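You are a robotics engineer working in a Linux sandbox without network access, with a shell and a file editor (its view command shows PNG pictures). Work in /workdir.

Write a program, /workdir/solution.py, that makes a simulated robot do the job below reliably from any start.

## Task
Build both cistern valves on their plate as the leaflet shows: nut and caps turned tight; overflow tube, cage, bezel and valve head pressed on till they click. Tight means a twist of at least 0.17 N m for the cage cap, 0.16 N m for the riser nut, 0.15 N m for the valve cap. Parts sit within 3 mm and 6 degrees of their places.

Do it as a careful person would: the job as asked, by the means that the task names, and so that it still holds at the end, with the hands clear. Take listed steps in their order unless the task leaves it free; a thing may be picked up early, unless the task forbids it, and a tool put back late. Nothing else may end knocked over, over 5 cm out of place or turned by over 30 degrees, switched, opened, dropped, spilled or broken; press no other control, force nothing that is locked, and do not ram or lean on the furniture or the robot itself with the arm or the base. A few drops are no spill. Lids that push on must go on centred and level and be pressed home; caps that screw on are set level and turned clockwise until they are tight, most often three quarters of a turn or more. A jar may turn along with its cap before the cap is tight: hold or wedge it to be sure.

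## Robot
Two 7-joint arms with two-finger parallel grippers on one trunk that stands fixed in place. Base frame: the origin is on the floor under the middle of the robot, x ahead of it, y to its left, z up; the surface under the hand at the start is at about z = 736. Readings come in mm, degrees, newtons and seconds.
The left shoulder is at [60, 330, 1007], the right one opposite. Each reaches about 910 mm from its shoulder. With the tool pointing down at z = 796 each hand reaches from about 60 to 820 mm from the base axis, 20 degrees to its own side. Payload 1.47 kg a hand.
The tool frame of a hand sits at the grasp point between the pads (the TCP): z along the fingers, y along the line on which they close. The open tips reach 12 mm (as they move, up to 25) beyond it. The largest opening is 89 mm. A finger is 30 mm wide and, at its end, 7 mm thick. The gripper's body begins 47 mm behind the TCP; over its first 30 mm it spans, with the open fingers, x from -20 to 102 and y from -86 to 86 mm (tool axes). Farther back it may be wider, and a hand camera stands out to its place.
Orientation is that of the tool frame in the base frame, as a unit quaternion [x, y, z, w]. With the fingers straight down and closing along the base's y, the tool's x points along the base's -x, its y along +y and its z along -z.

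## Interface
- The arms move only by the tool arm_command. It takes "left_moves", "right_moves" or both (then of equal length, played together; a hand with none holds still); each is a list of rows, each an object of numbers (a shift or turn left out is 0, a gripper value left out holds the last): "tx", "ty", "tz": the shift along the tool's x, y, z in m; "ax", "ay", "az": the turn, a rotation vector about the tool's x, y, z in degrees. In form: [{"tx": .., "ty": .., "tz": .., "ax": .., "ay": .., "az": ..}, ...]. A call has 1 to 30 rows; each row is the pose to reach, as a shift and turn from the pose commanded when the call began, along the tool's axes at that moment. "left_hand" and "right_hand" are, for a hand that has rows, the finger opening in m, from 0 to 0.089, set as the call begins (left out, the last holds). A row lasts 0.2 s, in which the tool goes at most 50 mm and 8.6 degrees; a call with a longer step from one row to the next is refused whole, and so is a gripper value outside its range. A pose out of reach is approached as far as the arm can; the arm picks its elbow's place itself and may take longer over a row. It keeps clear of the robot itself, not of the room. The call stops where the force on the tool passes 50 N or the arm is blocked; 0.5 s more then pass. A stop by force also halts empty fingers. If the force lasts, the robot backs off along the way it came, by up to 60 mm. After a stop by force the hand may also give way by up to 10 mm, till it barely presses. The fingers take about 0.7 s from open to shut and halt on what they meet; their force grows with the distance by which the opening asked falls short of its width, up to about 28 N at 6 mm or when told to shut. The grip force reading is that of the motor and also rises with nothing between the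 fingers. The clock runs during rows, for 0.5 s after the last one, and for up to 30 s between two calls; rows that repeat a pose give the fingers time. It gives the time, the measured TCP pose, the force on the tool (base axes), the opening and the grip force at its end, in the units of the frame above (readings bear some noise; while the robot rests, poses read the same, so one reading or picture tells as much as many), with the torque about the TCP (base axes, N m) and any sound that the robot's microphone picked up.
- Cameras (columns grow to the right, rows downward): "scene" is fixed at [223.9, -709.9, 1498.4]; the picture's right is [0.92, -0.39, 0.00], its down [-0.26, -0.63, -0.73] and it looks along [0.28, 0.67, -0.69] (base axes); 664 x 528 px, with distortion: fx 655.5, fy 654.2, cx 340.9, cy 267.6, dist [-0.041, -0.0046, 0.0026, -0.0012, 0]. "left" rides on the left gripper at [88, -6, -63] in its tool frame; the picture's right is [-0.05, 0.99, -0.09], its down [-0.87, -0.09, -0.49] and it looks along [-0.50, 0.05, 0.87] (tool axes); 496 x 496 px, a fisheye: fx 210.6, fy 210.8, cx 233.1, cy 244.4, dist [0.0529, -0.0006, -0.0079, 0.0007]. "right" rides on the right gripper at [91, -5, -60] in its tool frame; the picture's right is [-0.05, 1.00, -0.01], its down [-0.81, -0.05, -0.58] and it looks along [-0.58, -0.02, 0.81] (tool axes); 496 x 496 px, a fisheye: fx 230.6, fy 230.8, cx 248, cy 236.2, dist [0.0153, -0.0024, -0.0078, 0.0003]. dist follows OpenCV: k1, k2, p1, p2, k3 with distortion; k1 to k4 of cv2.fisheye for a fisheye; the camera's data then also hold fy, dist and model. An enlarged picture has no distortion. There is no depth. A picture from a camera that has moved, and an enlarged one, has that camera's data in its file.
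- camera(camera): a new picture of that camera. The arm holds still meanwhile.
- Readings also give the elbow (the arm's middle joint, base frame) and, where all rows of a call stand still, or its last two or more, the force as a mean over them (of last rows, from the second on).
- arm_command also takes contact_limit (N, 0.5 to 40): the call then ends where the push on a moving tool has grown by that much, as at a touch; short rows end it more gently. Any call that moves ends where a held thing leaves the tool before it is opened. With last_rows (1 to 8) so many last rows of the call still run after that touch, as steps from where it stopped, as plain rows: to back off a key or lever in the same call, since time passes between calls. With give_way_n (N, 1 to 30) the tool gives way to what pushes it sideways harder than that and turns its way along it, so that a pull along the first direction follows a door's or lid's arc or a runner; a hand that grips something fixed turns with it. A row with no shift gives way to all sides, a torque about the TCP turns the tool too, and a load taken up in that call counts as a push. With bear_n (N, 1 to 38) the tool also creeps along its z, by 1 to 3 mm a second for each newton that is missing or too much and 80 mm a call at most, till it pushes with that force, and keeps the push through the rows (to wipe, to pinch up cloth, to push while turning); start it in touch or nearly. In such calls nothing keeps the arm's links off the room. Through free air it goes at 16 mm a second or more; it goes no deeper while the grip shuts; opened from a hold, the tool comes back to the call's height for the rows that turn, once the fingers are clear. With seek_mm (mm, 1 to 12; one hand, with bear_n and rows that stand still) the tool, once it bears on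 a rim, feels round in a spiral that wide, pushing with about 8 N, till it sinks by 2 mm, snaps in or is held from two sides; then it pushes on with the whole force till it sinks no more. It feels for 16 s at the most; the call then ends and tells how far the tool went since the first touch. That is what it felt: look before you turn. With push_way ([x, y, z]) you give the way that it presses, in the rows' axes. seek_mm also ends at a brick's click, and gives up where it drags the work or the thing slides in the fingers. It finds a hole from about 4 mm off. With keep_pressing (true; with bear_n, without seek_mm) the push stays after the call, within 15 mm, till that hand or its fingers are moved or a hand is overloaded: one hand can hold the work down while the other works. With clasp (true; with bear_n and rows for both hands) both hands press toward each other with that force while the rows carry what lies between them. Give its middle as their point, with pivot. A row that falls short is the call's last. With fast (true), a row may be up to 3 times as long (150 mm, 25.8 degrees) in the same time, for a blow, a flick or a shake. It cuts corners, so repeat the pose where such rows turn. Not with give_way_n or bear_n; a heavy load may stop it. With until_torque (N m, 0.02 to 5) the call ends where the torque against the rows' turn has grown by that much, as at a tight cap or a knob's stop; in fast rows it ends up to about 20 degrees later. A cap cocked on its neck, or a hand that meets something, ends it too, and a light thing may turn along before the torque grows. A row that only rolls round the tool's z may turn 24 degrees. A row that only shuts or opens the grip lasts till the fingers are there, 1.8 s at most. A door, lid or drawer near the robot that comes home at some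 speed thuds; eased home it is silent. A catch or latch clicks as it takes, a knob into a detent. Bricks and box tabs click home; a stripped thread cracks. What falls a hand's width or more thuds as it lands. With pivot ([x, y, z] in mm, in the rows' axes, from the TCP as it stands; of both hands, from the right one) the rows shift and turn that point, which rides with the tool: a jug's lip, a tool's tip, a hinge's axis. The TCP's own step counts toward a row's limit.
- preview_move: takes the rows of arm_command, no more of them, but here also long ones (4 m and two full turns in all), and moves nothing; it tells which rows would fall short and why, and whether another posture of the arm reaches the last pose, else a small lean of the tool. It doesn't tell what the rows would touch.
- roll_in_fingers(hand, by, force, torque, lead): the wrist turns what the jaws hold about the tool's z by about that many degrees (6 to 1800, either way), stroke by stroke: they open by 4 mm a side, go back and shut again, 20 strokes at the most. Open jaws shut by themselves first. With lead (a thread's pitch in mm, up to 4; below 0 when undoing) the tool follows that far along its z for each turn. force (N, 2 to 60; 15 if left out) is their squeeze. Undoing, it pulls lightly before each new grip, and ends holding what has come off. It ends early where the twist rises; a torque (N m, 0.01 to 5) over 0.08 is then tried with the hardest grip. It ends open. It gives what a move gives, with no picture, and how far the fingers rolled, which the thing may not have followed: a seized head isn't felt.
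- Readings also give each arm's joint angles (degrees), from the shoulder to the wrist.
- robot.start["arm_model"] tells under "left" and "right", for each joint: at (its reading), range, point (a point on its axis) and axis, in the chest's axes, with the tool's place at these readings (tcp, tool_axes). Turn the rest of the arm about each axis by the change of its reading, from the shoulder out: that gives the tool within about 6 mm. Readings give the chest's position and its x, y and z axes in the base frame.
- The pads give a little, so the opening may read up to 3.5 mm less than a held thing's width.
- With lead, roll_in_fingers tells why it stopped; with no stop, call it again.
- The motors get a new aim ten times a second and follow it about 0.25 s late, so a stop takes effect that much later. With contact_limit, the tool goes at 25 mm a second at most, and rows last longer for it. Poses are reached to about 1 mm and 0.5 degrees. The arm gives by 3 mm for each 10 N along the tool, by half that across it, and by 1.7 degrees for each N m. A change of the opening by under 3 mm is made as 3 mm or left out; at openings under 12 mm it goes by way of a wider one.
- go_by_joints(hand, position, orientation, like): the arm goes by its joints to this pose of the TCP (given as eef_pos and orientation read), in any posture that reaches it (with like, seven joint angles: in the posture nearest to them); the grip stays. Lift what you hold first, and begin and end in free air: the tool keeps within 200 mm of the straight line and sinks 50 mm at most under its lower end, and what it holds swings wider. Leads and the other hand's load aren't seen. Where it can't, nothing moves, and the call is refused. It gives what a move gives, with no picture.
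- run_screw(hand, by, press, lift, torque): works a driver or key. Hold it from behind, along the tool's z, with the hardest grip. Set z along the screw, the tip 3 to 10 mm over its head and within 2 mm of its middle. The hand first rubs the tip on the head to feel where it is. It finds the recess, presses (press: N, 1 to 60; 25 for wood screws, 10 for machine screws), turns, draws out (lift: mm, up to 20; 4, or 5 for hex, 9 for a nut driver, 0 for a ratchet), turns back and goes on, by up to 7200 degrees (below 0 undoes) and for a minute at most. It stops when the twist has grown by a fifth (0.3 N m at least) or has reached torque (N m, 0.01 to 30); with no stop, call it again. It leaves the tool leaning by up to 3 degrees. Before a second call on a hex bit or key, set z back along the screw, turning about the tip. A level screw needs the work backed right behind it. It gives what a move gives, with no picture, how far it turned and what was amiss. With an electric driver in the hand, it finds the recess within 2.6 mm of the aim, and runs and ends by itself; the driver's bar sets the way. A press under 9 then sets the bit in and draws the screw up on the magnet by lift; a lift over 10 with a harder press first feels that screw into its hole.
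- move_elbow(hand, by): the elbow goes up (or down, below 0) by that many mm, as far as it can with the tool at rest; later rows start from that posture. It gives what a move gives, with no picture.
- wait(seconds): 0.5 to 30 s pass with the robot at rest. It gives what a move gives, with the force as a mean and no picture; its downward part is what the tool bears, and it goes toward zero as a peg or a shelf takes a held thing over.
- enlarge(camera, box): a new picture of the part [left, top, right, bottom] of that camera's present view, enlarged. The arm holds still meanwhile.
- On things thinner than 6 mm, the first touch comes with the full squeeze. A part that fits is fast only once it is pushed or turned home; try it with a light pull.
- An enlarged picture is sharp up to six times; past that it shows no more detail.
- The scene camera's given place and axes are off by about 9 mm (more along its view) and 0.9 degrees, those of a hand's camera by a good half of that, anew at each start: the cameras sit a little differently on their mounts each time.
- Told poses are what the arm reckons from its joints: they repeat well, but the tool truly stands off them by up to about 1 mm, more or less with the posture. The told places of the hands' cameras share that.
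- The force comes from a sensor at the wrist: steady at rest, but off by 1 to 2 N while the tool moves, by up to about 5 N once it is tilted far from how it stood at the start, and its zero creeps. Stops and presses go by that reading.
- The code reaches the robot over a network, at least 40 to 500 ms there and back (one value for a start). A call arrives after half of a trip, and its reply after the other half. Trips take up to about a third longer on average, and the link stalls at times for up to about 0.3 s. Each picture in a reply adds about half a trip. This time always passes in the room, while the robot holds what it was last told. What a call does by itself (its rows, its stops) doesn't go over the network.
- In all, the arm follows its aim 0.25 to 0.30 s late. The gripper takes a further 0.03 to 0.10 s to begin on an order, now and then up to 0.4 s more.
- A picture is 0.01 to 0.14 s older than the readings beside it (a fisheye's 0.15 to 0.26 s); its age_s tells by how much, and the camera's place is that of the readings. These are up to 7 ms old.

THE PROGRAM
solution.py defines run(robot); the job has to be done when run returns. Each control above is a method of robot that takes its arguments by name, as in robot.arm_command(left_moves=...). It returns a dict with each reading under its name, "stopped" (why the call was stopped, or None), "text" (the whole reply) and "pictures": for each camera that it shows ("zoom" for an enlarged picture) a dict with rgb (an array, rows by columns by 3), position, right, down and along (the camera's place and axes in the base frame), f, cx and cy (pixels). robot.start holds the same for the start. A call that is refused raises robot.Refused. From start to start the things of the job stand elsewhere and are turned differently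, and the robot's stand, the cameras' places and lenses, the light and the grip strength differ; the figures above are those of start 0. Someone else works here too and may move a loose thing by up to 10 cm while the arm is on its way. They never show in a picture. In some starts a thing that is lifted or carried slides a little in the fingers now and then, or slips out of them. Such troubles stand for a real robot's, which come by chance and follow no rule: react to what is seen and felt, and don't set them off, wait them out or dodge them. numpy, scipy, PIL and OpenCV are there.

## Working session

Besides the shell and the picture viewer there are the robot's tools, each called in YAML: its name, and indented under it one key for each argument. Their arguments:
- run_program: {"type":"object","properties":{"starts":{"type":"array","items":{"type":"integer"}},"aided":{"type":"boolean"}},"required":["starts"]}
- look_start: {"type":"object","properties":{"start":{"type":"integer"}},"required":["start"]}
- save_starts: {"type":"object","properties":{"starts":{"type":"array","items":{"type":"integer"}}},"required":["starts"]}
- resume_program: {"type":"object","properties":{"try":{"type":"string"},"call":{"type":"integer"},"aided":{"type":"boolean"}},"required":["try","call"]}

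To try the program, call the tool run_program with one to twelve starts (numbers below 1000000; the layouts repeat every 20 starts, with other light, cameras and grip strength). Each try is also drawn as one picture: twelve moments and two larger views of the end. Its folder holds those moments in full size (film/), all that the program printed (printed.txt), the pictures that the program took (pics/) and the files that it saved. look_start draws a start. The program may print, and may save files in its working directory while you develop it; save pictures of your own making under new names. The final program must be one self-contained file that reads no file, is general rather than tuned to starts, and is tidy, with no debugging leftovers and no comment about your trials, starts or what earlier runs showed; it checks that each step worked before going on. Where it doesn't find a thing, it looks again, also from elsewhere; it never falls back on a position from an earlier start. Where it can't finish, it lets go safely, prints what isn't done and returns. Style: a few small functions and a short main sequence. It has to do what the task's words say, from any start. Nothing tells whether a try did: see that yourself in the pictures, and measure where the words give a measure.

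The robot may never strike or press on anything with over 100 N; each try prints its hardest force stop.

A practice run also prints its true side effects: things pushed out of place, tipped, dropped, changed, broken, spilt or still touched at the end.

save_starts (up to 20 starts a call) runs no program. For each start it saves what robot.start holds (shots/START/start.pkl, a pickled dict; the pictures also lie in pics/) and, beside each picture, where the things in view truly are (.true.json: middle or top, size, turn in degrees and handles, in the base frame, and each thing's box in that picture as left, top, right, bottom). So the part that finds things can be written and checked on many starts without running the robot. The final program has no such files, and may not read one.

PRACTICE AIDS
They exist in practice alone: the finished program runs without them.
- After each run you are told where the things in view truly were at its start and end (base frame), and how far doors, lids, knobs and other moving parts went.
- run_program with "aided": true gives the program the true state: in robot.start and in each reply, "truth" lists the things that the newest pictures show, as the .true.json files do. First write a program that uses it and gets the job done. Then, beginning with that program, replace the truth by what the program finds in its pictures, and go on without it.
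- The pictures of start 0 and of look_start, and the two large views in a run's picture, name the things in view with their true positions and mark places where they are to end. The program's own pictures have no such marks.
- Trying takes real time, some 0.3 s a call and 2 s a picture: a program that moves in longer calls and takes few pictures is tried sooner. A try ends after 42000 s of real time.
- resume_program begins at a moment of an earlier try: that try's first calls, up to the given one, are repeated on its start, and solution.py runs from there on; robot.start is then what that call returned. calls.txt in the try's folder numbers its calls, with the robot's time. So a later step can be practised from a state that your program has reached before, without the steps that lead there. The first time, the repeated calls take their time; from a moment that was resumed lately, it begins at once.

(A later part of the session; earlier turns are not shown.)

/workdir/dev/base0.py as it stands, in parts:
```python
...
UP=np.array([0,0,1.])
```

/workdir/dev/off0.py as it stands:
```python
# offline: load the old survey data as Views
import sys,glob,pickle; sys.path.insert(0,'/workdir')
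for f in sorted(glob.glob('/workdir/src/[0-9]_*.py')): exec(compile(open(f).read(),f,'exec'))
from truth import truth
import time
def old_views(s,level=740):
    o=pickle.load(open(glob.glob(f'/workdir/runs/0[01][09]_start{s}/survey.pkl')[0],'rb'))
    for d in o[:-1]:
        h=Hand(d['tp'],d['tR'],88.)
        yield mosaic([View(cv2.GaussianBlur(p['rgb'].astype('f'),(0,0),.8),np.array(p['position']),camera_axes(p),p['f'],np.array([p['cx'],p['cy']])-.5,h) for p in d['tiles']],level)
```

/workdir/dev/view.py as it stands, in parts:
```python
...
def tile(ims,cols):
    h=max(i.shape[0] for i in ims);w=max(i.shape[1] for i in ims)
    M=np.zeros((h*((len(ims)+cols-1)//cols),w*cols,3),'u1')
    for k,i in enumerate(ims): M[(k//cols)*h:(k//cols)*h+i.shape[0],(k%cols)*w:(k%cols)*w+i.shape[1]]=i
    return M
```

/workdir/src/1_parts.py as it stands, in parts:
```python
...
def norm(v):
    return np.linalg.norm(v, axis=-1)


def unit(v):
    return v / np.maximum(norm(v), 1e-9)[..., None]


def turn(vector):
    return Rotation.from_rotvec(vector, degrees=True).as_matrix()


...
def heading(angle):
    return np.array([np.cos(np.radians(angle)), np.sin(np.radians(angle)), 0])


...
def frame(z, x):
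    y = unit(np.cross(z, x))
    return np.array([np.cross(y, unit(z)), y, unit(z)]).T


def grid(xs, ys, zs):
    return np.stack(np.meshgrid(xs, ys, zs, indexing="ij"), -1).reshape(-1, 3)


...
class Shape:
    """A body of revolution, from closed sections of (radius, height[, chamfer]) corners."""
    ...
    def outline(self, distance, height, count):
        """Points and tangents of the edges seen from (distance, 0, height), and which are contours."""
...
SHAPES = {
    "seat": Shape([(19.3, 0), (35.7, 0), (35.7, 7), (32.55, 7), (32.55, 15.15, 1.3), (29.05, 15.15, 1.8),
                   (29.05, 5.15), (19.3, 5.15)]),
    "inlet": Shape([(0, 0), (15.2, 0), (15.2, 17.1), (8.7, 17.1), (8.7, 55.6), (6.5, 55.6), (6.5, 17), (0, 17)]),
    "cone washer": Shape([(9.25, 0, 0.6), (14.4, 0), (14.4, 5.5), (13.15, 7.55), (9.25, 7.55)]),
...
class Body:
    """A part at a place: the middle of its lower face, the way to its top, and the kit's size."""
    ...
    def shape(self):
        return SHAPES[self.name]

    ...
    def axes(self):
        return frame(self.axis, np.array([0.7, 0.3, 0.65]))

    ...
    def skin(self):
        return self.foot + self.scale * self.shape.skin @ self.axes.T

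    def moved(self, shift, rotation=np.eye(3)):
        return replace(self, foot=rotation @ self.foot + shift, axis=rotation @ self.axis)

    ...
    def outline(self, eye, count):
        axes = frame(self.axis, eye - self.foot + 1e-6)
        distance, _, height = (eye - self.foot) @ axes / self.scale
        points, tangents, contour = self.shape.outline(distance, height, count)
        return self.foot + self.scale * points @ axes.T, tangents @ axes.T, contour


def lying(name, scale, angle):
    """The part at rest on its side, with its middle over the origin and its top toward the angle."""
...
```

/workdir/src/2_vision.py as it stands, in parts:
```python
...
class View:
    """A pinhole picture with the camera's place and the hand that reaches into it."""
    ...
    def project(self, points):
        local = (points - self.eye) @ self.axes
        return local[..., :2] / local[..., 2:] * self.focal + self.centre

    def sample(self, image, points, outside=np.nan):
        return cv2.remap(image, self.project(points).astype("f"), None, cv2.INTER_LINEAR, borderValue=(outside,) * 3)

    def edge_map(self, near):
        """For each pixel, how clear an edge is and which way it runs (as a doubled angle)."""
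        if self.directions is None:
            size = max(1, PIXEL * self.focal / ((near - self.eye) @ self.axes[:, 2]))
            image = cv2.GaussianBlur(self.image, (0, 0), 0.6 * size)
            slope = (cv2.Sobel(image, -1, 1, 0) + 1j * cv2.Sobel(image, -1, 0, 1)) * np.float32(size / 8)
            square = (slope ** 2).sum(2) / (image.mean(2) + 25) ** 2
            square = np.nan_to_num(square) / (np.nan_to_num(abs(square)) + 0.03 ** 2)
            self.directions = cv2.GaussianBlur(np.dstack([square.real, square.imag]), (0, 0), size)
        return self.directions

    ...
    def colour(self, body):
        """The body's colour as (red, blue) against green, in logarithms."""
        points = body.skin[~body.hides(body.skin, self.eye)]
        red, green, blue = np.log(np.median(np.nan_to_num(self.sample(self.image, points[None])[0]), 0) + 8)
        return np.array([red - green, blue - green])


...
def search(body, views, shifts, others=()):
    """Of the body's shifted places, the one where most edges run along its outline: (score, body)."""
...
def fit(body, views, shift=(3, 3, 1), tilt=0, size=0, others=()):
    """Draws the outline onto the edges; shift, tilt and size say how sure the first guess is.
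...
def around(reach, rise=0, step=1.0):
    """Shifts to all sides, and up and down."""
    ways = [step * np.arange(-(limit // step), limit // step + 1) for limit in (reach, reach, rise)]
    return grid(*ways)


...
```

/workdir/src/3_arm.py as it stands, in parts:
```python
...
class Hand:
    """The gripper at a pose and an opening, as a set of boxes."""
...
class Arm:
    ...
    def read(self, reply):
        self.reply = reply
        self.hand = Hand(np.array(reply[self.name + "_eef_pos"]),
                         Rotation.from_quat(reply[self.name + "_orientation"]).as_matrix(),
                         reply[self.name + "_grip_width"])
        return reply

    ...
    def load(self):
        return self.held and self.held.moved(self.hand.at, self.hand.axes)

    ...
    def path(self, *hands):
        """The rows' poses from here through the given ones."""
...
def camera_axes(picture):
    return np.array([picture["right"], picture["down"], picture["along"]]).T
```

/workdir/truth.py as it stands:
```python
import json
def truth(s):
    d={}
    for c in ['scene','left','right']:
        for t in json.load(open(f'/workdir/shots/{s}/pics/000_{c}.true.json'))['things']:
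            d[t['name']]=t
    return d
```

View /tmp/a.png

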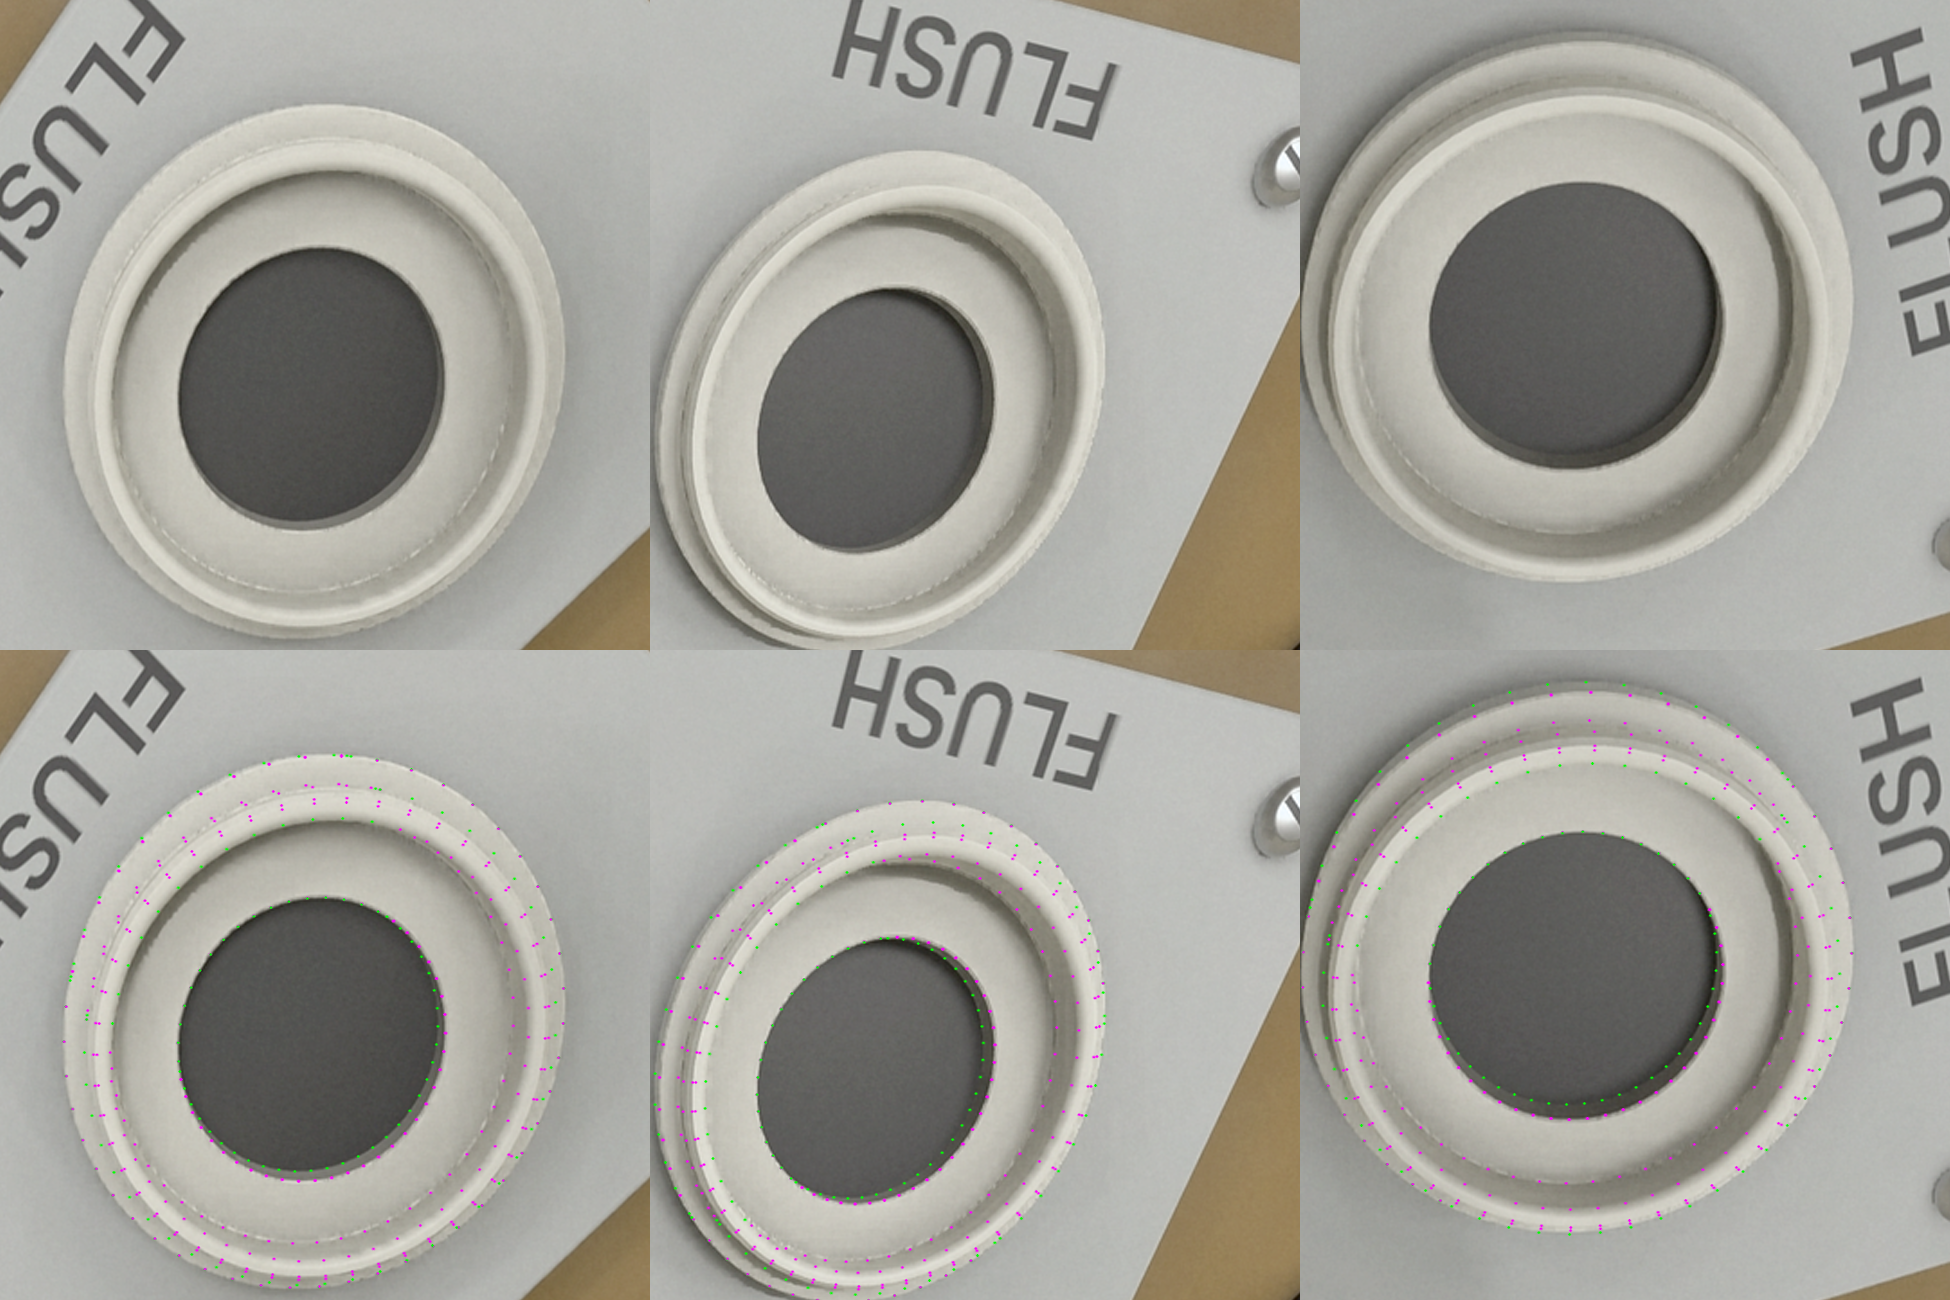

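```bash
cd /workdir && cat > /tmp/l.py <<'E'
exec(open('/workdir/dev/off0.py').read())
o=pickle.load(open('/workdir/runs/006_start1/views.pkl','rb'))
mk=lambda p:View(cv2.GaussianBlur(p['rgb'].astype('f'),(0,0),.8),np.array(p['position']),camera_axes(p),p['f'],np.array([p['cx'],p['cy']])-.5,Hand(p['tp'],p['tR'],88.))
SHAPES['seat2']=Shape([(30,5),(30, 0), (35.7, 0), (35.7, 7), (32.55, 7), (32.55, 15.15, 1.3), (29.05, 15.15, 1.8),(29.05, 5.15), (19.3, 5.15)])
SHAPES['hole']=Shape([(19.3,5.15),(200,5),(200,5.15)])
for n in ('seat','seat2','hole','inlet'):
  for arm in ('left','right'):
    A=[];B=[];M=[]
    for p in o:
        if p['name']!=('inlet' if n=='inlet' else 'seat') or p['arm']!=arm: continue
        v=mk(p); b=Body(n,np.array([503,-105,741.] if n=='inlet' else [512,20,741.]),UP,1.)
        q,b=search(b,[v],around(12,0,1.5)); 
        q,b=search(b,[v],around(2,5)*[1,1,3]@frame(b.foot-v.eye,UP+1).T)
        m,b=fit(b,[v],(9,9,9)); M.append(m)
        X=(b.foot-v.eye)@v.axes; W=np.diag([1,1,.4])@frame(b.foot-v.eye,UP+1).T
        A.append(W@np.c_[v.axes,v.axes@np.radians(np.cross(np.eye(3),X)).T,b.foot-v.eye,-np.eye(3)]); B.append(-W@b.foot)
    if not A: continue
    A,B=np.vstack(A),np.concatenate(B); x=np.linalg.lstsq(A,B)[0]; r=(A@x-B).reshape(-1,3)/[1,1,.4]
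    print(n,arm,len(r),x.round(3),r.std(0).round(2),np.round(min(M),2))
    if n=='hole': print(r.T.round(2))
E
python /tmp/l.py
```

```text
seat left 14 [ 2.50900e+00  3.56300e+00 -4.20500e+00 -1.38000e-01  4.59000e-01
  1.67000e-01 -9.00000e-03  5.13072e+02  1.85410e+01  7.40683e+02] [0.48 0.66 4.24] 0.38
seat right 14 [-1.09300e+00  3.33500e+00  9.42400e+00  5.97000e-01  4.00000e-03
 -4.17000e-01 -3.00000e-02  5.12341e+02  1.88430e+01  7.40805e+02] [0.47 0.7  5.19] 0.4
seat2 left 14 [ 2.90900e+00  4.04700e+00 -4.44600e+00 -2.70000e-02  3.57000e-01
  8.50000e-02 -1.00000e-02  5.12979e+02  1.86800e+01  7.40416e+02] [0.65 0.63 4.5 ] 0.36
seat2 right 14 [-1.46700e+00  5.94700e+00  7.43200e+00  9.41000e-01  7.50000e-02
 -3.18000e-01 -2.00000e-02  5.12193e+02  1.93070e+01  7.41818e+02] [0.45 0.68 6.14] 0.38
hole left 14 [ 2.17000e+00  3.43400e+00 -2.87200e+00 -1.07000e-01  5.37000e-01
  2.81000e-01 -8.00000e-03  5.13054e+02  1.86110e+01  7.40918e+02] [0.31 0.32 2.98] 0.57
[[ 0.28  0.04  0.45  0.3  -0.21 -0.07 -0.57 -0.5   0.26  0.45  0.05 -0.07
   0.17 -0.17]
 [ 0.52 -0.07 -0.22  0.1   0.27 -0.22  0.08 -0.58 -0.34  0.1  -0.32  0.46
  -0.49 -0.03]
 [-0.9  -0.92  0.45  0.19 -0.31 -0.37 -1.36 -1.33  0.85 -0.62 -0.2  -1.57
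  10.73 -1.04]]
hole right 14 [-1.22600e+00  2.47500e+00  6.68400e+00  1.40000e-01  6.50000e-02
 -4.54000e-01 -1.00000e-03  5.11887e+02  1.97840e+01  7.42359e+02] [0.16 0.17 0.3 ] 0.81
[[-0.37  0.07  0.1   0.    0.16 -0.27  0.    0.19  0.2  -0.04  0.01 -0.09
  -0.09  0.19]
 [-0.22  0.06  0.03 -0.22  0.18  0.08  0.34  0.06  0.11 -0.16 -0.12  0.1
  -0.24 -0.08]
 [-0.21 -0.17 -0.32 -0.17 -0.39 -0.04  0.38 -0.05 -0.17  0.2   0.58  0.36
  -0.03 -0.45]]
inlet left 14 [ 3.33200e+00  2.52400e+00 -3.36800e+00 -3.01000e-01  2.69000e-01
  1.23000e-01 -7.00000e-03  5.04579e+02 -1.05849e+02  7.40819e+02] [0.33 0.29 0.71] 0.76
inlet right 14 [-8.23000e-01  2.15200e+00  7.28700e+00  9.90000e-02 -3.50000e-02
 -4.04000e-01 -7.00000e-03  5.03406e+02 -1.05118e+02  7.41560e+02] [0.17 0.15 1.83] 0.73
```

```bash
cd /workdir && python - <<'E'
s=open('src/1_parts.py').read()
s=s.replace('''    "seat": Shape([(19.3, 0), (35.7, 0), (35.7, 7), (32.55, 7), (32.55, 15.15, 1.3), (29.05, 15.15, 1.8),
                   (29.05, 5.15), (19.3, 5.15)]),
''','''    "seat": Shape([(30, 5), (30, 0), (35.7, 0), (35.7, 7), (32.55, 7), (32.55, 15.15, 1.3), (29.05, 15.15, 1.8),
                   (29.05, 5.15), (19.3, 5.15)]),
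    "outlet": Shape([(0, 5), (19.3, 5.15), (0, 5.15)]),
''')
open('src/1_parts.py','w').write(s)
s=open('src/2_vision.py').read()
s=s.replace('''            square = (slope ** 2).sum(2) / (image.mean(2) + 25) ** 2
            square = np.nan_to_num(square) / (np.nan_to_num(abs(square)) + 0.03 ** 2)
''','''            square = np.nan_to_num((slope ** 2).sum(2) * (image.mean(2) + 25) ** -2)
            square /= abs(square) + 0.03 ** 2
''')
open('src/2_vision.py','w').write(s)
E
cat > dev/oldcal.py <<'E'
exec(open('/workdir/dev/off0.py').read())
from scipy.optimize import least_squares
out={}
for s in (0,1,2,3,4,5,6,7,8,9,11,12,13,15,17,18):
    T=truth(s); z=np.mean([t['foot_top_z'][0] for t in T.values() if t['tilt']==0]); z=np.mean([t['centre'][2]-t['size'][2]/2 for t in T.values() if t['tilt']==0])
    sc=(T['valve cage']['size'][2]+T['overflow tube']['size'][2]+T['riser pipe']['size'][2])/(117.4+103.9+90)
    V=list(old_views(s)); res=[]
    for arm in (V[:4],V[4:]):
        obs=[]
        for v in arm:
            for n,t in T.items():
                if t['tilt'] or n=='valve cage': continue
                b=Body(n,np.array([*t['centre'][:2],z]),UP,sc)
                if len(v.outline(b)[0])<.9*len(b.outline(v.eye,48)[0]) or np.isnan(v.sample(v.image,b.skin[None])).any(): continue
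                q,c=search(b,[v],around(16)); m,c=fit(c,[v],(3,3,0))
                obs.append((v,b.middle,unit(c.middle-v.eye)))
        def r(x): return np.concatenate([np.cross(turn(x[3:])@d,P-v.eye-x[:3]) for v,P,d in obs]+[x[:3]/20,x[3:]/2])
        x=least_squares(r,np.zeros(6),loss='soft_l1',f_scale=.5).x; res.append(x); print(s,len(obs),x.round(1),np.median(abs(r(x))).round(2))
    out[s]=(z,sc,res)
pickle.dump(out,open('/workdir/dev/oldcal.pkl','wb'))
E
python dev/oldcal.py; cat >> dev/off0.py <<'E'
def old_case(s):
    z,sc,res=pickle.load(open('/workdir/dev/oldcal.pkl','rb'))[s]
    V=list(old_views(s))
    for i,v in enumerate(V):
        x=res[i//4]; v.eye=v.eye+x[:3]; v.axes=turn(x[3:])@v.axes; v.hand=v.hand.moved(x[:3])
    return z,sc,V
E
cat > /tmp/l.py <<'E'
exec(open('/workdir/dev/off0.py').read())
sys.path.insert(0,'/workdir/dev'); from view import tile
ims=[]
for s in (0,2,7,11,15,18):
    z,sc,V=old_case(s)
    xs,ys=np.arange(1010,190,-1.5),np.arange(720,-720,-1.5); G=grid(xs,ys,[z]).reshape(len(xs),len(ys),3)
    bare=0
    for v in V:
        e=norm(v.sample(v.edge_map(G[0,0]),G,0)); ok=~np.isnan(v.sample(v.image,G)[...,0])
        lab,n=ndimage.label(ndimage.binary_erosion((e<.2)&ok)); m=lab==np.bincount(lab.ravel())[1:].argmax()+1
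        bare=bare+ndimage.binary_dilation(m,iterations=2)*1
    ims.append(np.dstack([np.where(bare>0,120+30*np.minimum(bare,4),0)]*3).astype('u1'))
cv2.imwrite('/tmp/a.png',tile(ims,2))
E
python /tmp/l.py
```

```text
0 15 [ 9.2 -6.4  7.2  0.1  0.1  0.2] 0.2
0 24 [3.3 1.4 1.6 0.  0.2 0.2] 0.13
1 15 [ 1.7 -3.3  6.3 -0.1  0.9  0. ] 0.25
1 20 [-4.  -1.  -5.9  0.3 -0.2  0.4] 0.16
2 21 [ -8.3   9.3 -10.5  -0.    0.3   0.1] 0.2
2 20 [ 0.5  1.5 -1.3 -0.1 -0.1  0.2] 0.14
3 23 [  0.5  -3.5 -12.9   0.6  -0.2   0.2] 0.18
3 14 [ 5.3 -0.8  2.3 -0.1  0.4  0.3] 0.13
4 18 [ 7.1  0.5  8.3 -0.  -0.3  0. ] 0.2
4 14 [ 4.  -3.6  4.1 -0.   0.  -0.1] 0.14
5 17 [ 1.7  2.2 -0.  -0.  -0.   0. ] 0.12
5 15 [ 4.6 -5.2 10.8  0.2  1.1 -0.4] 0.26
6 20 [-0.7 -4.4  2.1  0.1  0.1  0.5] 0.19
6 14 [-3.6  1.6  4.8 -0.1 -0.2  0.1] 0.16
7 15 [ -3.9  -5.1 -10.    0.    0.   -0.5] 0.19
7 21 [-5.7 -3.3 -8.6  0.4  0.7  0.1] 0.18
8 14 [-1.8 -2.8  3.3  0.1  0.2  0.5] 0.1
8 16 [ 4.2  2.9  1.5 -0.1  0.7  0.1] 0.17
9 16 [-2.9  3.5 -8.4 -0.   0.3 -0.2] 0.17
9 17 [ 5.3 -3.   2.9  0.   0.3 -0. ] 0.12
11 17 [ 2.4  3.5  1.2 -0.6 -0.3  0.1] 0.21
11 17 [ 1.3 -7.1  5.9  0.2  0.2 -0.3] 0.16
12 12 [ 0.  -0.3 -2.4 -0.3  0.3 -0.3] 0.12
12 18 [-2.6 -1.1  4.8  0.1 -0.1  0. ] 0.15
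13 22 [-0.3  1.5  8.5  0.1  0.6  0.1] 0.19
13 10 [-3.2 -3.1 -1.3 -0.   0.4 -0.4] 0.14
15 16 [ 0.4 -0.2 -3.6  0.4 -0.2 -0.1] 0.08
15 19 [ 0.4 -1.6 -6.2  0.5  0.1 -0.2] 0.18
17 17 [ 0.  -1.5  4.7 -0.1 -0.5 -0.3] 0.23
17 21 [ 5.9  0.6  0.6 -0.3  0.3 -0.4] 0.18
18 23 [ 4.7 -2.5 -5.1 -0.3  0.5  0.1] 0.14
18 15 [ 9.4 -1.6 -6.1  0.2  0.5  0. ] 0.21
```

View /tmp/a.png

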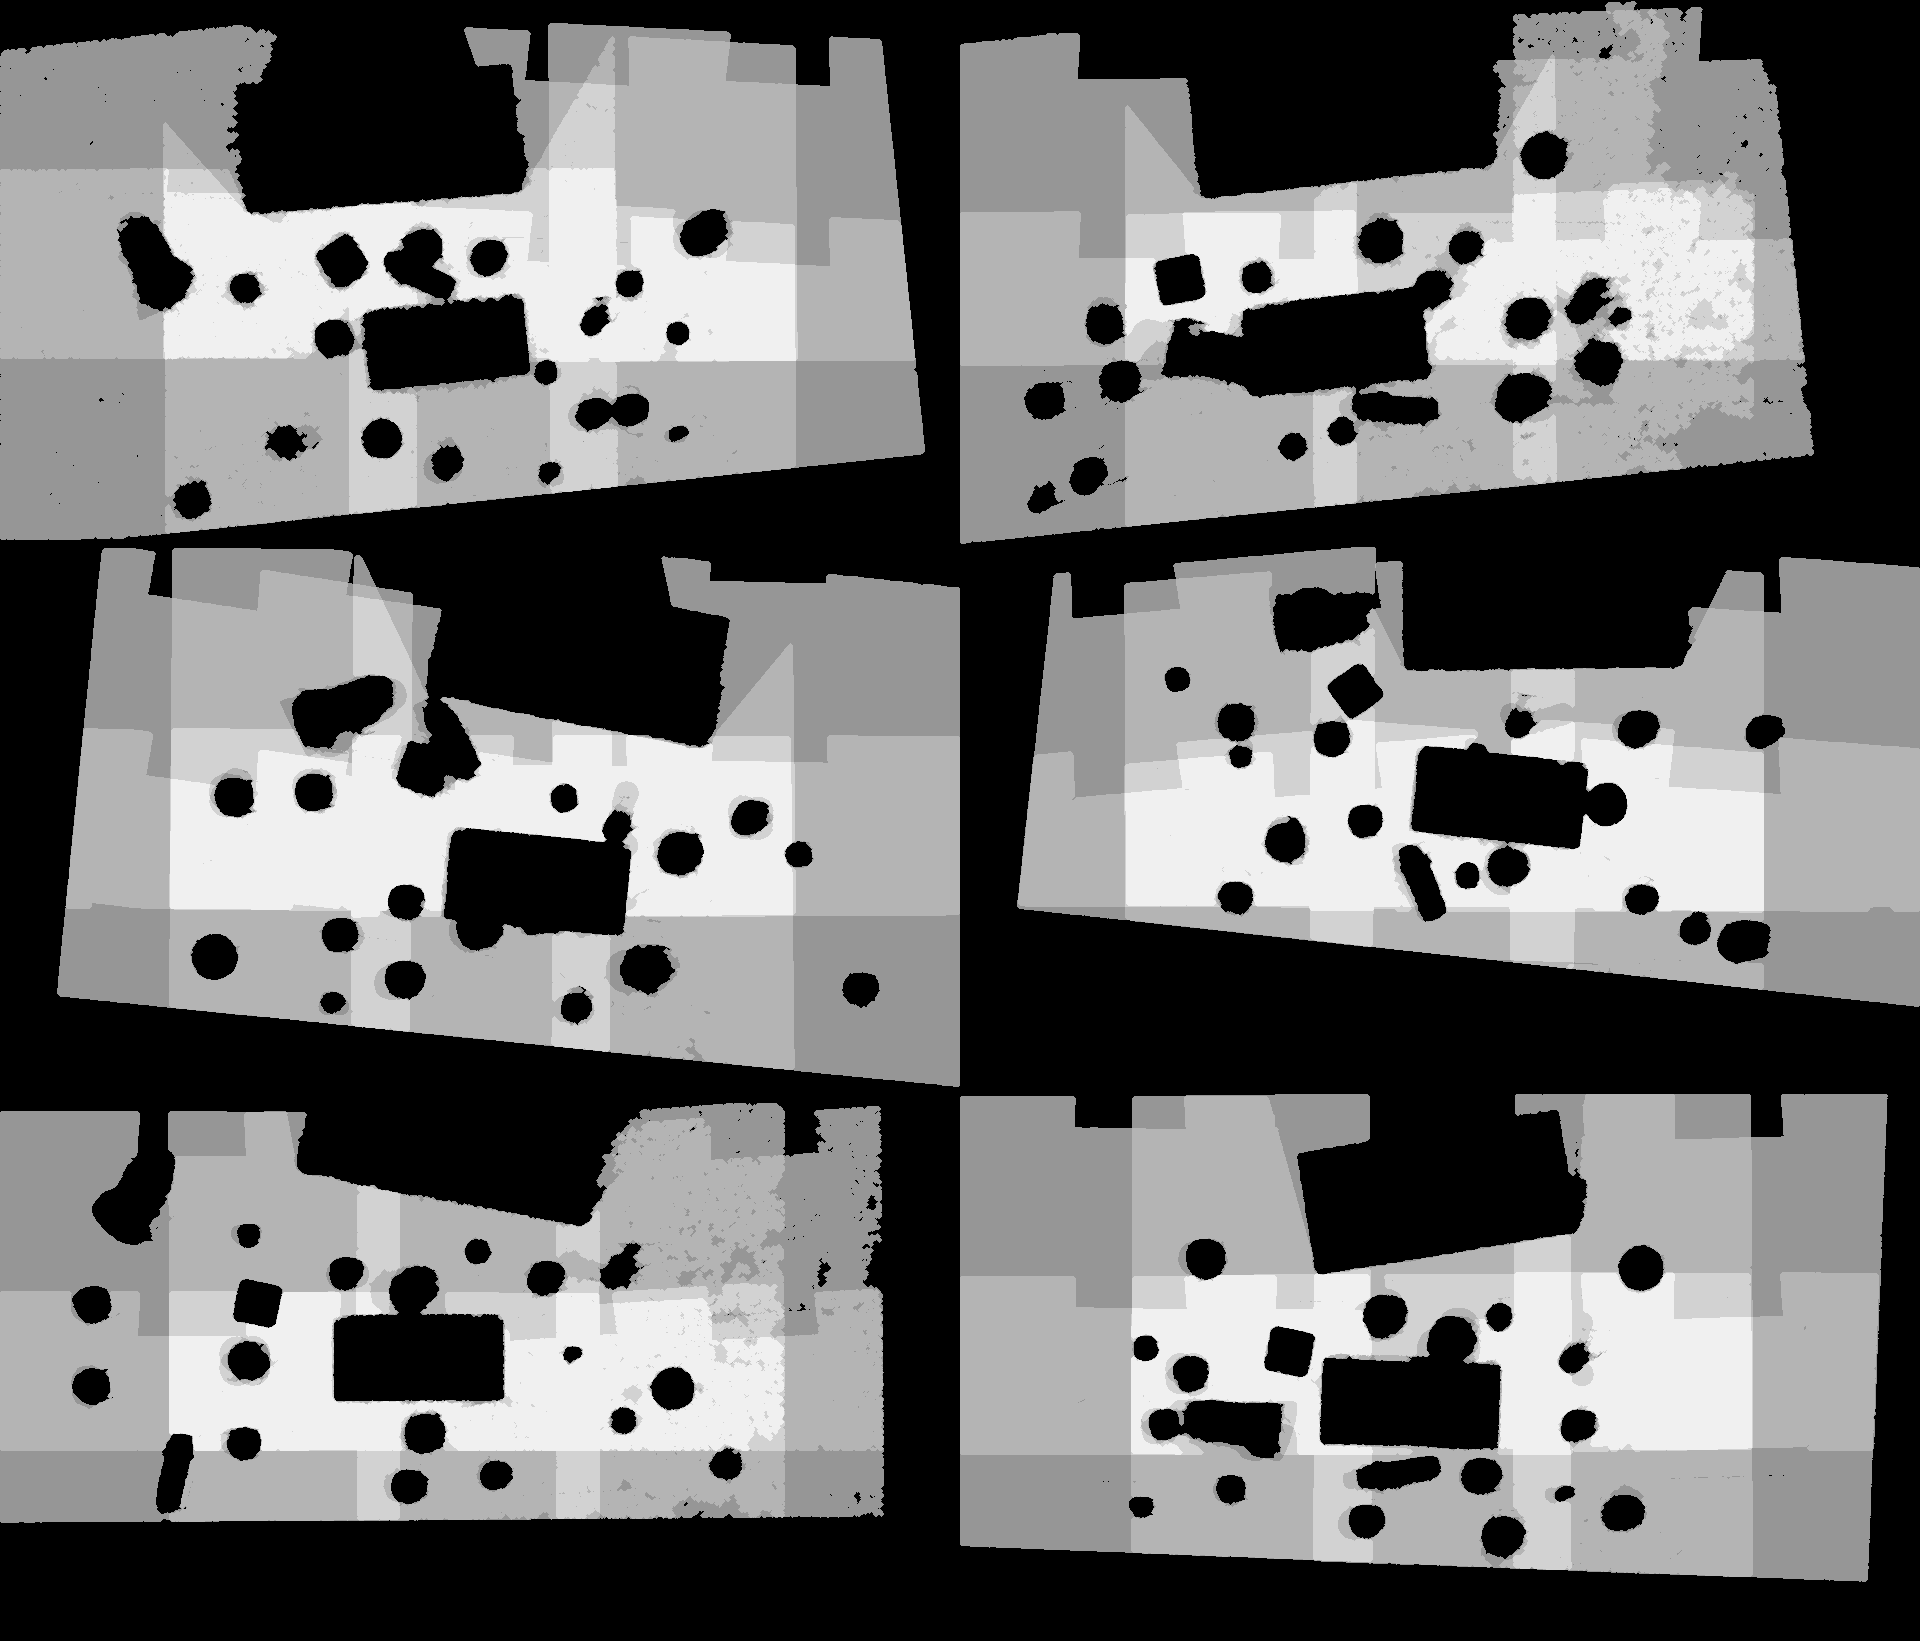

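```bash
cd /workdir && cat > src/4_survey.py <<'E'


# ---------------------------------------------------------------- what lies where

CELL = 1.5
TINTS = {}


def bare_table(views, ground):
    """Which of the ground points show as smooth table in some view."""
    bare = np.zeros(ground.shape[:2], bool)
    for view in views:
        edges = norm(view.sample(view.edge_map(ground[0, 0]), ground))
        smooth = (edges < 0.15 + 3 * np.nanmedian(edges)) & (view.sample(view.image, ground)[..., 0] >= 0)
        labels = ndimage.label(ndimage.binary_erosion(smooth))[0]
        bare |= ndimage.binary_dilation(labels == np.bincount(labels.ravel())[1:].argmax() + 1, iterations=2)
    return bare


def rests(name, scale, fallen):
    """The ways in which a part can rest on the origin."""
    upright = Body(name, np.zeros(3), UP, scale)
    if not fallen:
        return [upright]
    step = 4 if upright.height > 60 else 8
    return [upright, replace(upright, foot=upright.top, axis=-UP)] + [lying(name, scale, a) for a in range(0, 360, step)]


def sightings(name, scale, fallen, views, cells, covered):
    """The likeliest places of a part among the cells: [(score, body)]."""
    found = []
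    for rest in rests(name, scale, fallen):
        places = cells
        for probe in np.array([heading(a) for a in range(0, 360, 45)]) @ frame(UP, rest.axis + [1e-6, 0, 0]).T:
            places = places[covered(places + 0.6 * FLAT * rest.skin[(rest.skin @ probe).argmax()])]
        patches = (places[:, :2] // 70) @ [100, 1]
        for patch in np.unique(patches):
            shifts = places[patches == patch]
            near = sorted(views, key=lambda view: norm(view.eye + [60, 0, 0] - shifts[0]))[:3]
            found.append((*search(rest.moved(shifts.mean(0)), near[:2], shifts - shifts.mean(0)), near))
    result = []
    for _, body, near in sorted(found, key=first, reverse=True)[:6]:
        match, body = fit(body, near, *(((3, 3, 0.5), 0.3) if abs(body.axis[2]) > 0.9 else ((3, 3, 3), 5)))
        result.append((match, search(body, near, np.zeros((1, 3)))[0], near[0].colour(body), near[0], body))
    return result
E
cat > dev/det0.py <<'E'
exec(open('/workdir/dev/off0.py').read())
out={}
for s in map(int,sys.argv[2:]):
    z,sc,V=old_case(s); t0=time.time()
    xs,ys=np.arange(190,1010,CELL),np.arange(-720,720,CELL); G=grid(xs,ys,[z]).reshape(len(xs),len(ys),3)
    bare=bare_table(V,G)
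    seat=max([search(Body('seat',np.array([x,y,z+10*sc]),UP,sc),[V[0]],around(50,0,2)) for x in range(380,700,100) for y in range(-150,360,100)],key=first)[1]
    inlet=search(Body('inlet',seat.foot+[0,-125*sc,0],UP,sc),[V[0]],around(40))[1]
    loc=(G-(seat.foot+inlet.foot)/2)@frame(UP,seat.foot-inlet.foot)/sc
    plate=(abs(loc[...,0]-4.7)<122)&(abs(loc[...,1])<57.2)
    white={}
    for v in V:
        c=np.log(np.nanmedian(v.sample(v.image,G[plate][None,::5])[0],0)+8); white[id(v)]=np.array([c[0]-c[1],c[2]-c[1]])
    depth=ndimage.distance_transform_edt(~bare&~plate)*CELL
    big=ndimage.distance_transform_edt(depth<60)*CELL<60
    cells=G[(depth>3)&~big]
    cov=lambda P:~bare[tuple(np.clip(((P-G[0,0])[:,:2]/CELL+.5).astype(int),0,np.array(bare.shape)-1).T)]
    T=truth(s); res={}
    for n in list(SHAPES)[3:]:
        r=sightings(n,sc,n in('valve cage','overflow tube'),V,cells,cov)
        res[n]=[(m,q,c-white[id(V[0 if V.index(v)<4 else 4])],b.middle,b.axis,norm(b.middle-T[n]['centre']) if n in T else -1) for m,q,c,v,b in r]
    out[s]=res; print(s,len(cells),time.time()-t0,flush=True)
pickle.dump(out,open(sys.argv[1],'wb'))
E
export OMP_NUM_THREADS=1; (python dev/det0.py /tmp/d1.pkl 0 1 2 3 4 5 6 7 2>&1 | grep -v -i "warn\|nanm" &  python dev/det0.py /tmp/d2.pkl 8 9 11 12 13 15 17 18 2>&1 | grep -v -i "warn\|nanm"; wait)
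```

```text
8 26465 13.944416046142578
9 28564 17.27685260772705
11 27627 17.02890682220459
12 43331 32.68438720703125
13 29186 19.627275705337524
15 28994 16.55445384979248
17 23315 16.032788038253784
18 28561 21.546021938323975
0 35658 30.495027542114258
1 33456 25.138357162475586
2 29038 14.863099336624146
3 45107 29.579447507858276
4 40347 32.56752014160156
5 25329 14.24310851097107
6 31700 23.654486894607544
7 38291 27.218319177627563
```

```bash
cd /workdir && cat > dev/det1.py <<'E'
import pickle,numpy as np
D={**pickle.load(open('/tmp/d1.pkl','rb')),**pickle.load(open('/tmp/d2.pkl','rb'))}
np.set_printoptions(precision=2,suppress=True,linewidth=200)
for n in D[0]:
    good=[];bad=[];miss=[];mar=[]
    for s,res in D.items():
        r=res[n]
        if r[0][5]<0:
            oth=[c[3] for k in res for c in res[k] if 0<=c[5]<3]
            g=max([c for c in r if min(np.linalg.norm(c[3]-o) for o in oth)>15],key=lambda c:c[0]+c[1],default=None)
        else: g=max([c for c in r if c[5]<3],key=lambda c:c[0]+c[1],default=None)
        if g is None: miss.append((s,round(min(c[5] for c in r),1))); continue
        b=max([c for c in r if np.linalg.norm(c[3]-g[3])>6],key=lambda c:c[0]+c[1],default=(0,0))
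        good.append([g[0],g[1],*g[2],g[5]]); bad.append(b[:2]); mar.append([g[0]-b[0],g[1]-b[1]])
    g=np.array(good); b=np.array(bad)
    print(f'{n:17}','min',g[:,:2].min(0),'mean',g[:,:2].mean(0),'bad',b.max(0),'margin',np.min(mar,0),'col',g[:,2:4].mean(0),g[:,2:4].std(0),'err',g[:,4].max().round(1),miss)
E
python dev/det1.py
```

```text
cone washer       min [0.5 0.7] mean [0.66 0.78] bad [0.49 0.74] margin [ 0.14 -0.04] col [ 0.09 -0.1 ] [0.03 0.06] err 1.0 [(18, np.float64(225.9))]
outlet seal       min [0.41 0.67] mean [0.64 0.78] bad [0.35 0.65] margin [0.17 0.04] col [ 0.91 -0.14] [0.09 0.22] err 1.3 []
grit filter       min [0.37 0.57] mean [0.47 0.67] bad [0.46 0.62] margin [-0.04 -0.03] col [-0.27 -0.33] [0.09 0.12] err 1.1 []
overflow tube     min [0.37 0.41] mean [0.54 0.57] bad [0.51 0.58] margin [ 0.1  -0.05] col [ 0.02 -0.01] [0.03 0.02] err 2.3 []
riser pipe        min [0.48 0.59] mean [0.66 0.77] bad [0.45 0.67] margin [0.28 0.18] col [ 0.07 -0.09] [0.03 0.05] err 1.2 [(2, np.float64(162.8)), (15, np.float64(217.2))]
half flush float  min [0.54 0.6 ] mean [0.68 0.78] bad [0.42 0.74] margin [0.15 0.04] col [-0.17  0.33] [0.07 0.06] err 1.0 []
riser nut         min [0.34 0.63] mean [0.58 0.78] bad [0.39 0.67] margin [0.02 0.03] col [ 0.05 -0.04] [0.02 0.03] err -1.0 []
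float spacer      min [0.55 0.81] mean [0.73 0.84] bad [0.36 0.75] margin [0.25 0.1 ] col [ 0.29 -1.17] [0.06 0.27] err 1.5 []
float stop        min [0.52 0.81] mean [0.62 0.85] bad [0.33 0.81] margin [0.22 0.04] col [ 0.61 -0.59] [0.08 0.25] err 0.8 [(1, np.float64(251.4))]
full flush float  min [0.4  0.59] mean [0.66 0.78] bad [0.43 0.78] margin [ 0.03 -0.02] col [-0.34 -0.49] [0.11 0.07] err 1.2 []
fill float        min [0.52 0.57] mean [0.72 0.79] bad [0.46 0.62] margin [0.22 0.16] col [-0.43 -0.07] [0.13 0.05] err 1.2 []
valve cage        min [0.16 0.32] mean [0.39 0.56] bad [0.33 0.34] margin [-0.02  0.03] col [ 0.05 -0.07] [0.03 0.02] err 2.8 [(2, np.float64(7.8)), (5, np.float64(3.6)), (9, np.float64(3.8))]
valve head        min [0.36 0.55] mean [0.54 0.76] bad [0.29 0.72] margin [ 0.18 -0.07] col [ 0.04 -0.05] [0.02 0.03] err -1.0 []
cage cap          min [0.45 0.54] mean [0.57 0.67] bad [0.29 0.55] margin [0.24 0.01] col [ 0.07 -0.04] [0.03 0.02] err 1.0 []
diaphragm         min [0.48 0.54] mean [0.64 0.72] bad [0.44 0.67] margin [ 0.13 -0.09] col [ 0.91 -0.23] [0.1  0.26] err 0.8 []
button bezel      min [0.32 0.48] mean [0.41 0.57] bad [0.28 0.58] margin [ 0.07 -0.03] col [ 0.02 -0.03] [0.02 0.04] err 1.4 [(6, np.float64(192.7))]
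valve cap         min [0.38 0.66] mean [0.65 0.79] bad [0.43 0.76] margin [ 0.01 -0.06] col [-0.44  0.48] [0.08 0.05] err -1.0 []
ring button       min [0.44 0.6 ] mean [0.64 0.71] bad [0.42 0.67] margin [ 0.09 -0.07] col [ 0.2  -0.19] [0.06 0.07] err 1.0 []
centre button     min [0.41 0.64] mean [0.7  0.76] bad [0.4  0.68] margin [0.2  0.07] col [ 0.06 -0.07] [0.02 0.03] err 0.9 [(17, np.float64(176.5))]
```

```bash
cd /workdir && cat >> dev/off0.py <<'E'
sys.path.insert(0,'/workdir/dev'); from view import tile
import warnings; warnings.simplefilter('ignore')
np.set_printoptions(precision=2,suppress=True,linewidth=200)
def show(v,bodies,at=None,rad=None,size=300,others=(),text=''):
    """crop of the view with outlines"""
    if at is None: c=np.array(v.image.shape[1::-1])/2-.5; h=c.max()
    else: c=v.project(at); h=rad*v.focal/((at-v.eye)@v.axes[:,2])
    k=size/2/h; M=np.array([[k,0,size/2-k*c[0]],[0,k,size/2-k*c[1]]])
    im=cv2.warpAffine(np.nan_to_num(v.image),M,(size,size),flags=cv2.INTER_CUBIC)
    im=np.ascontiguousarray((255*(np.clip(im,0,255)/255)**.7).astype('u1')[...,::-1])
    for b in bodies:
        P,T,w=v.outline(b,others,32)
        for u,r in zip(v.project(P)@M[:,:2].T+M[:,2],w): cv2.circle(im,tuple((u*16).astype(int)),10,(0,255,0) if r==1 else (255,0,255),-1,cv2.LINE_AA,4)
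    cv2.putText(im,text,(2,12),0,.42,(0,0,0),3); cv2.putText(im,text,(2,12),0,.42,(255,255,255),1)
    return im
E
cat > /tmp/l.py <<'E'
exec(open('/workdir/dev/off0.py').read())
ims=[]
for s,n in ((18,'cone washer'),(2,'riser pipe'),(1,'float stop'),(6,'button bezel'),(17,'centre button'),(5,'valve cage'),(9,'valve cage')):
    z,sc,V=old_case(s); c=np.array(truth(s)[n]['centre'])
    xs,ys=np.arange(190,1010,CELL),np.arange(-720,720,CELL); G=grid(xs,ys,[z]).reshape(len(xs),len(ys),3)
    bare=bare_table(V,G); i,j=((c-G[0,0])[:2]/CELL).astype(int)
    b=Body(n,c*FLAT+z*UP,UP,sc)
    if n=='valve cage':
        D={**pickle.load(open('/tmp/d1.pkl','rb')),**pickle.load(open('/tmp/d2.pkl','rb'))}; r=D[s][n][0]; b=Body(n,r[3]-r[4]*58.7*sc,r[4],sc); print(r,c)
    ims.append(cv2.resize(np.dstack([bare[i+40:i-40:-1,j+40:j-40:-1]*255]*3).astype('u1'),(240,240),interpolation=0))
    for v in sorted(V,key=lambda v:norm(v.eye+[60,0,0]-c))[:3]: ims.append(show(v,[b],c,80 if n=='valve cage' else 60,240,text=f'{s} {n}'))
cv2.imwrite('/tmp/a.png',tile(ims,8))
E
python /tmp/l.py
```

```text
(np.float64(0.16470721104477348), np.float64(0.3150459499029586), array([ 0.02, -0.1 ], dtype=float32), array([614.43, 259.43, 778.01]), array([-0.23,  0.95, -0.22]), np.float64(3.5987736917324233)) [611. 259. 779.]
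(np.float64(0.25266310161140176), np.float64(0.3393284214287318), array([ 0.13, -0.37], dtype=float32), array([378.98, 123.13, 804.16]), array([-0.,  0., -1.]), np.float64(481.50263006926605)) [615. 542. 778.]
```

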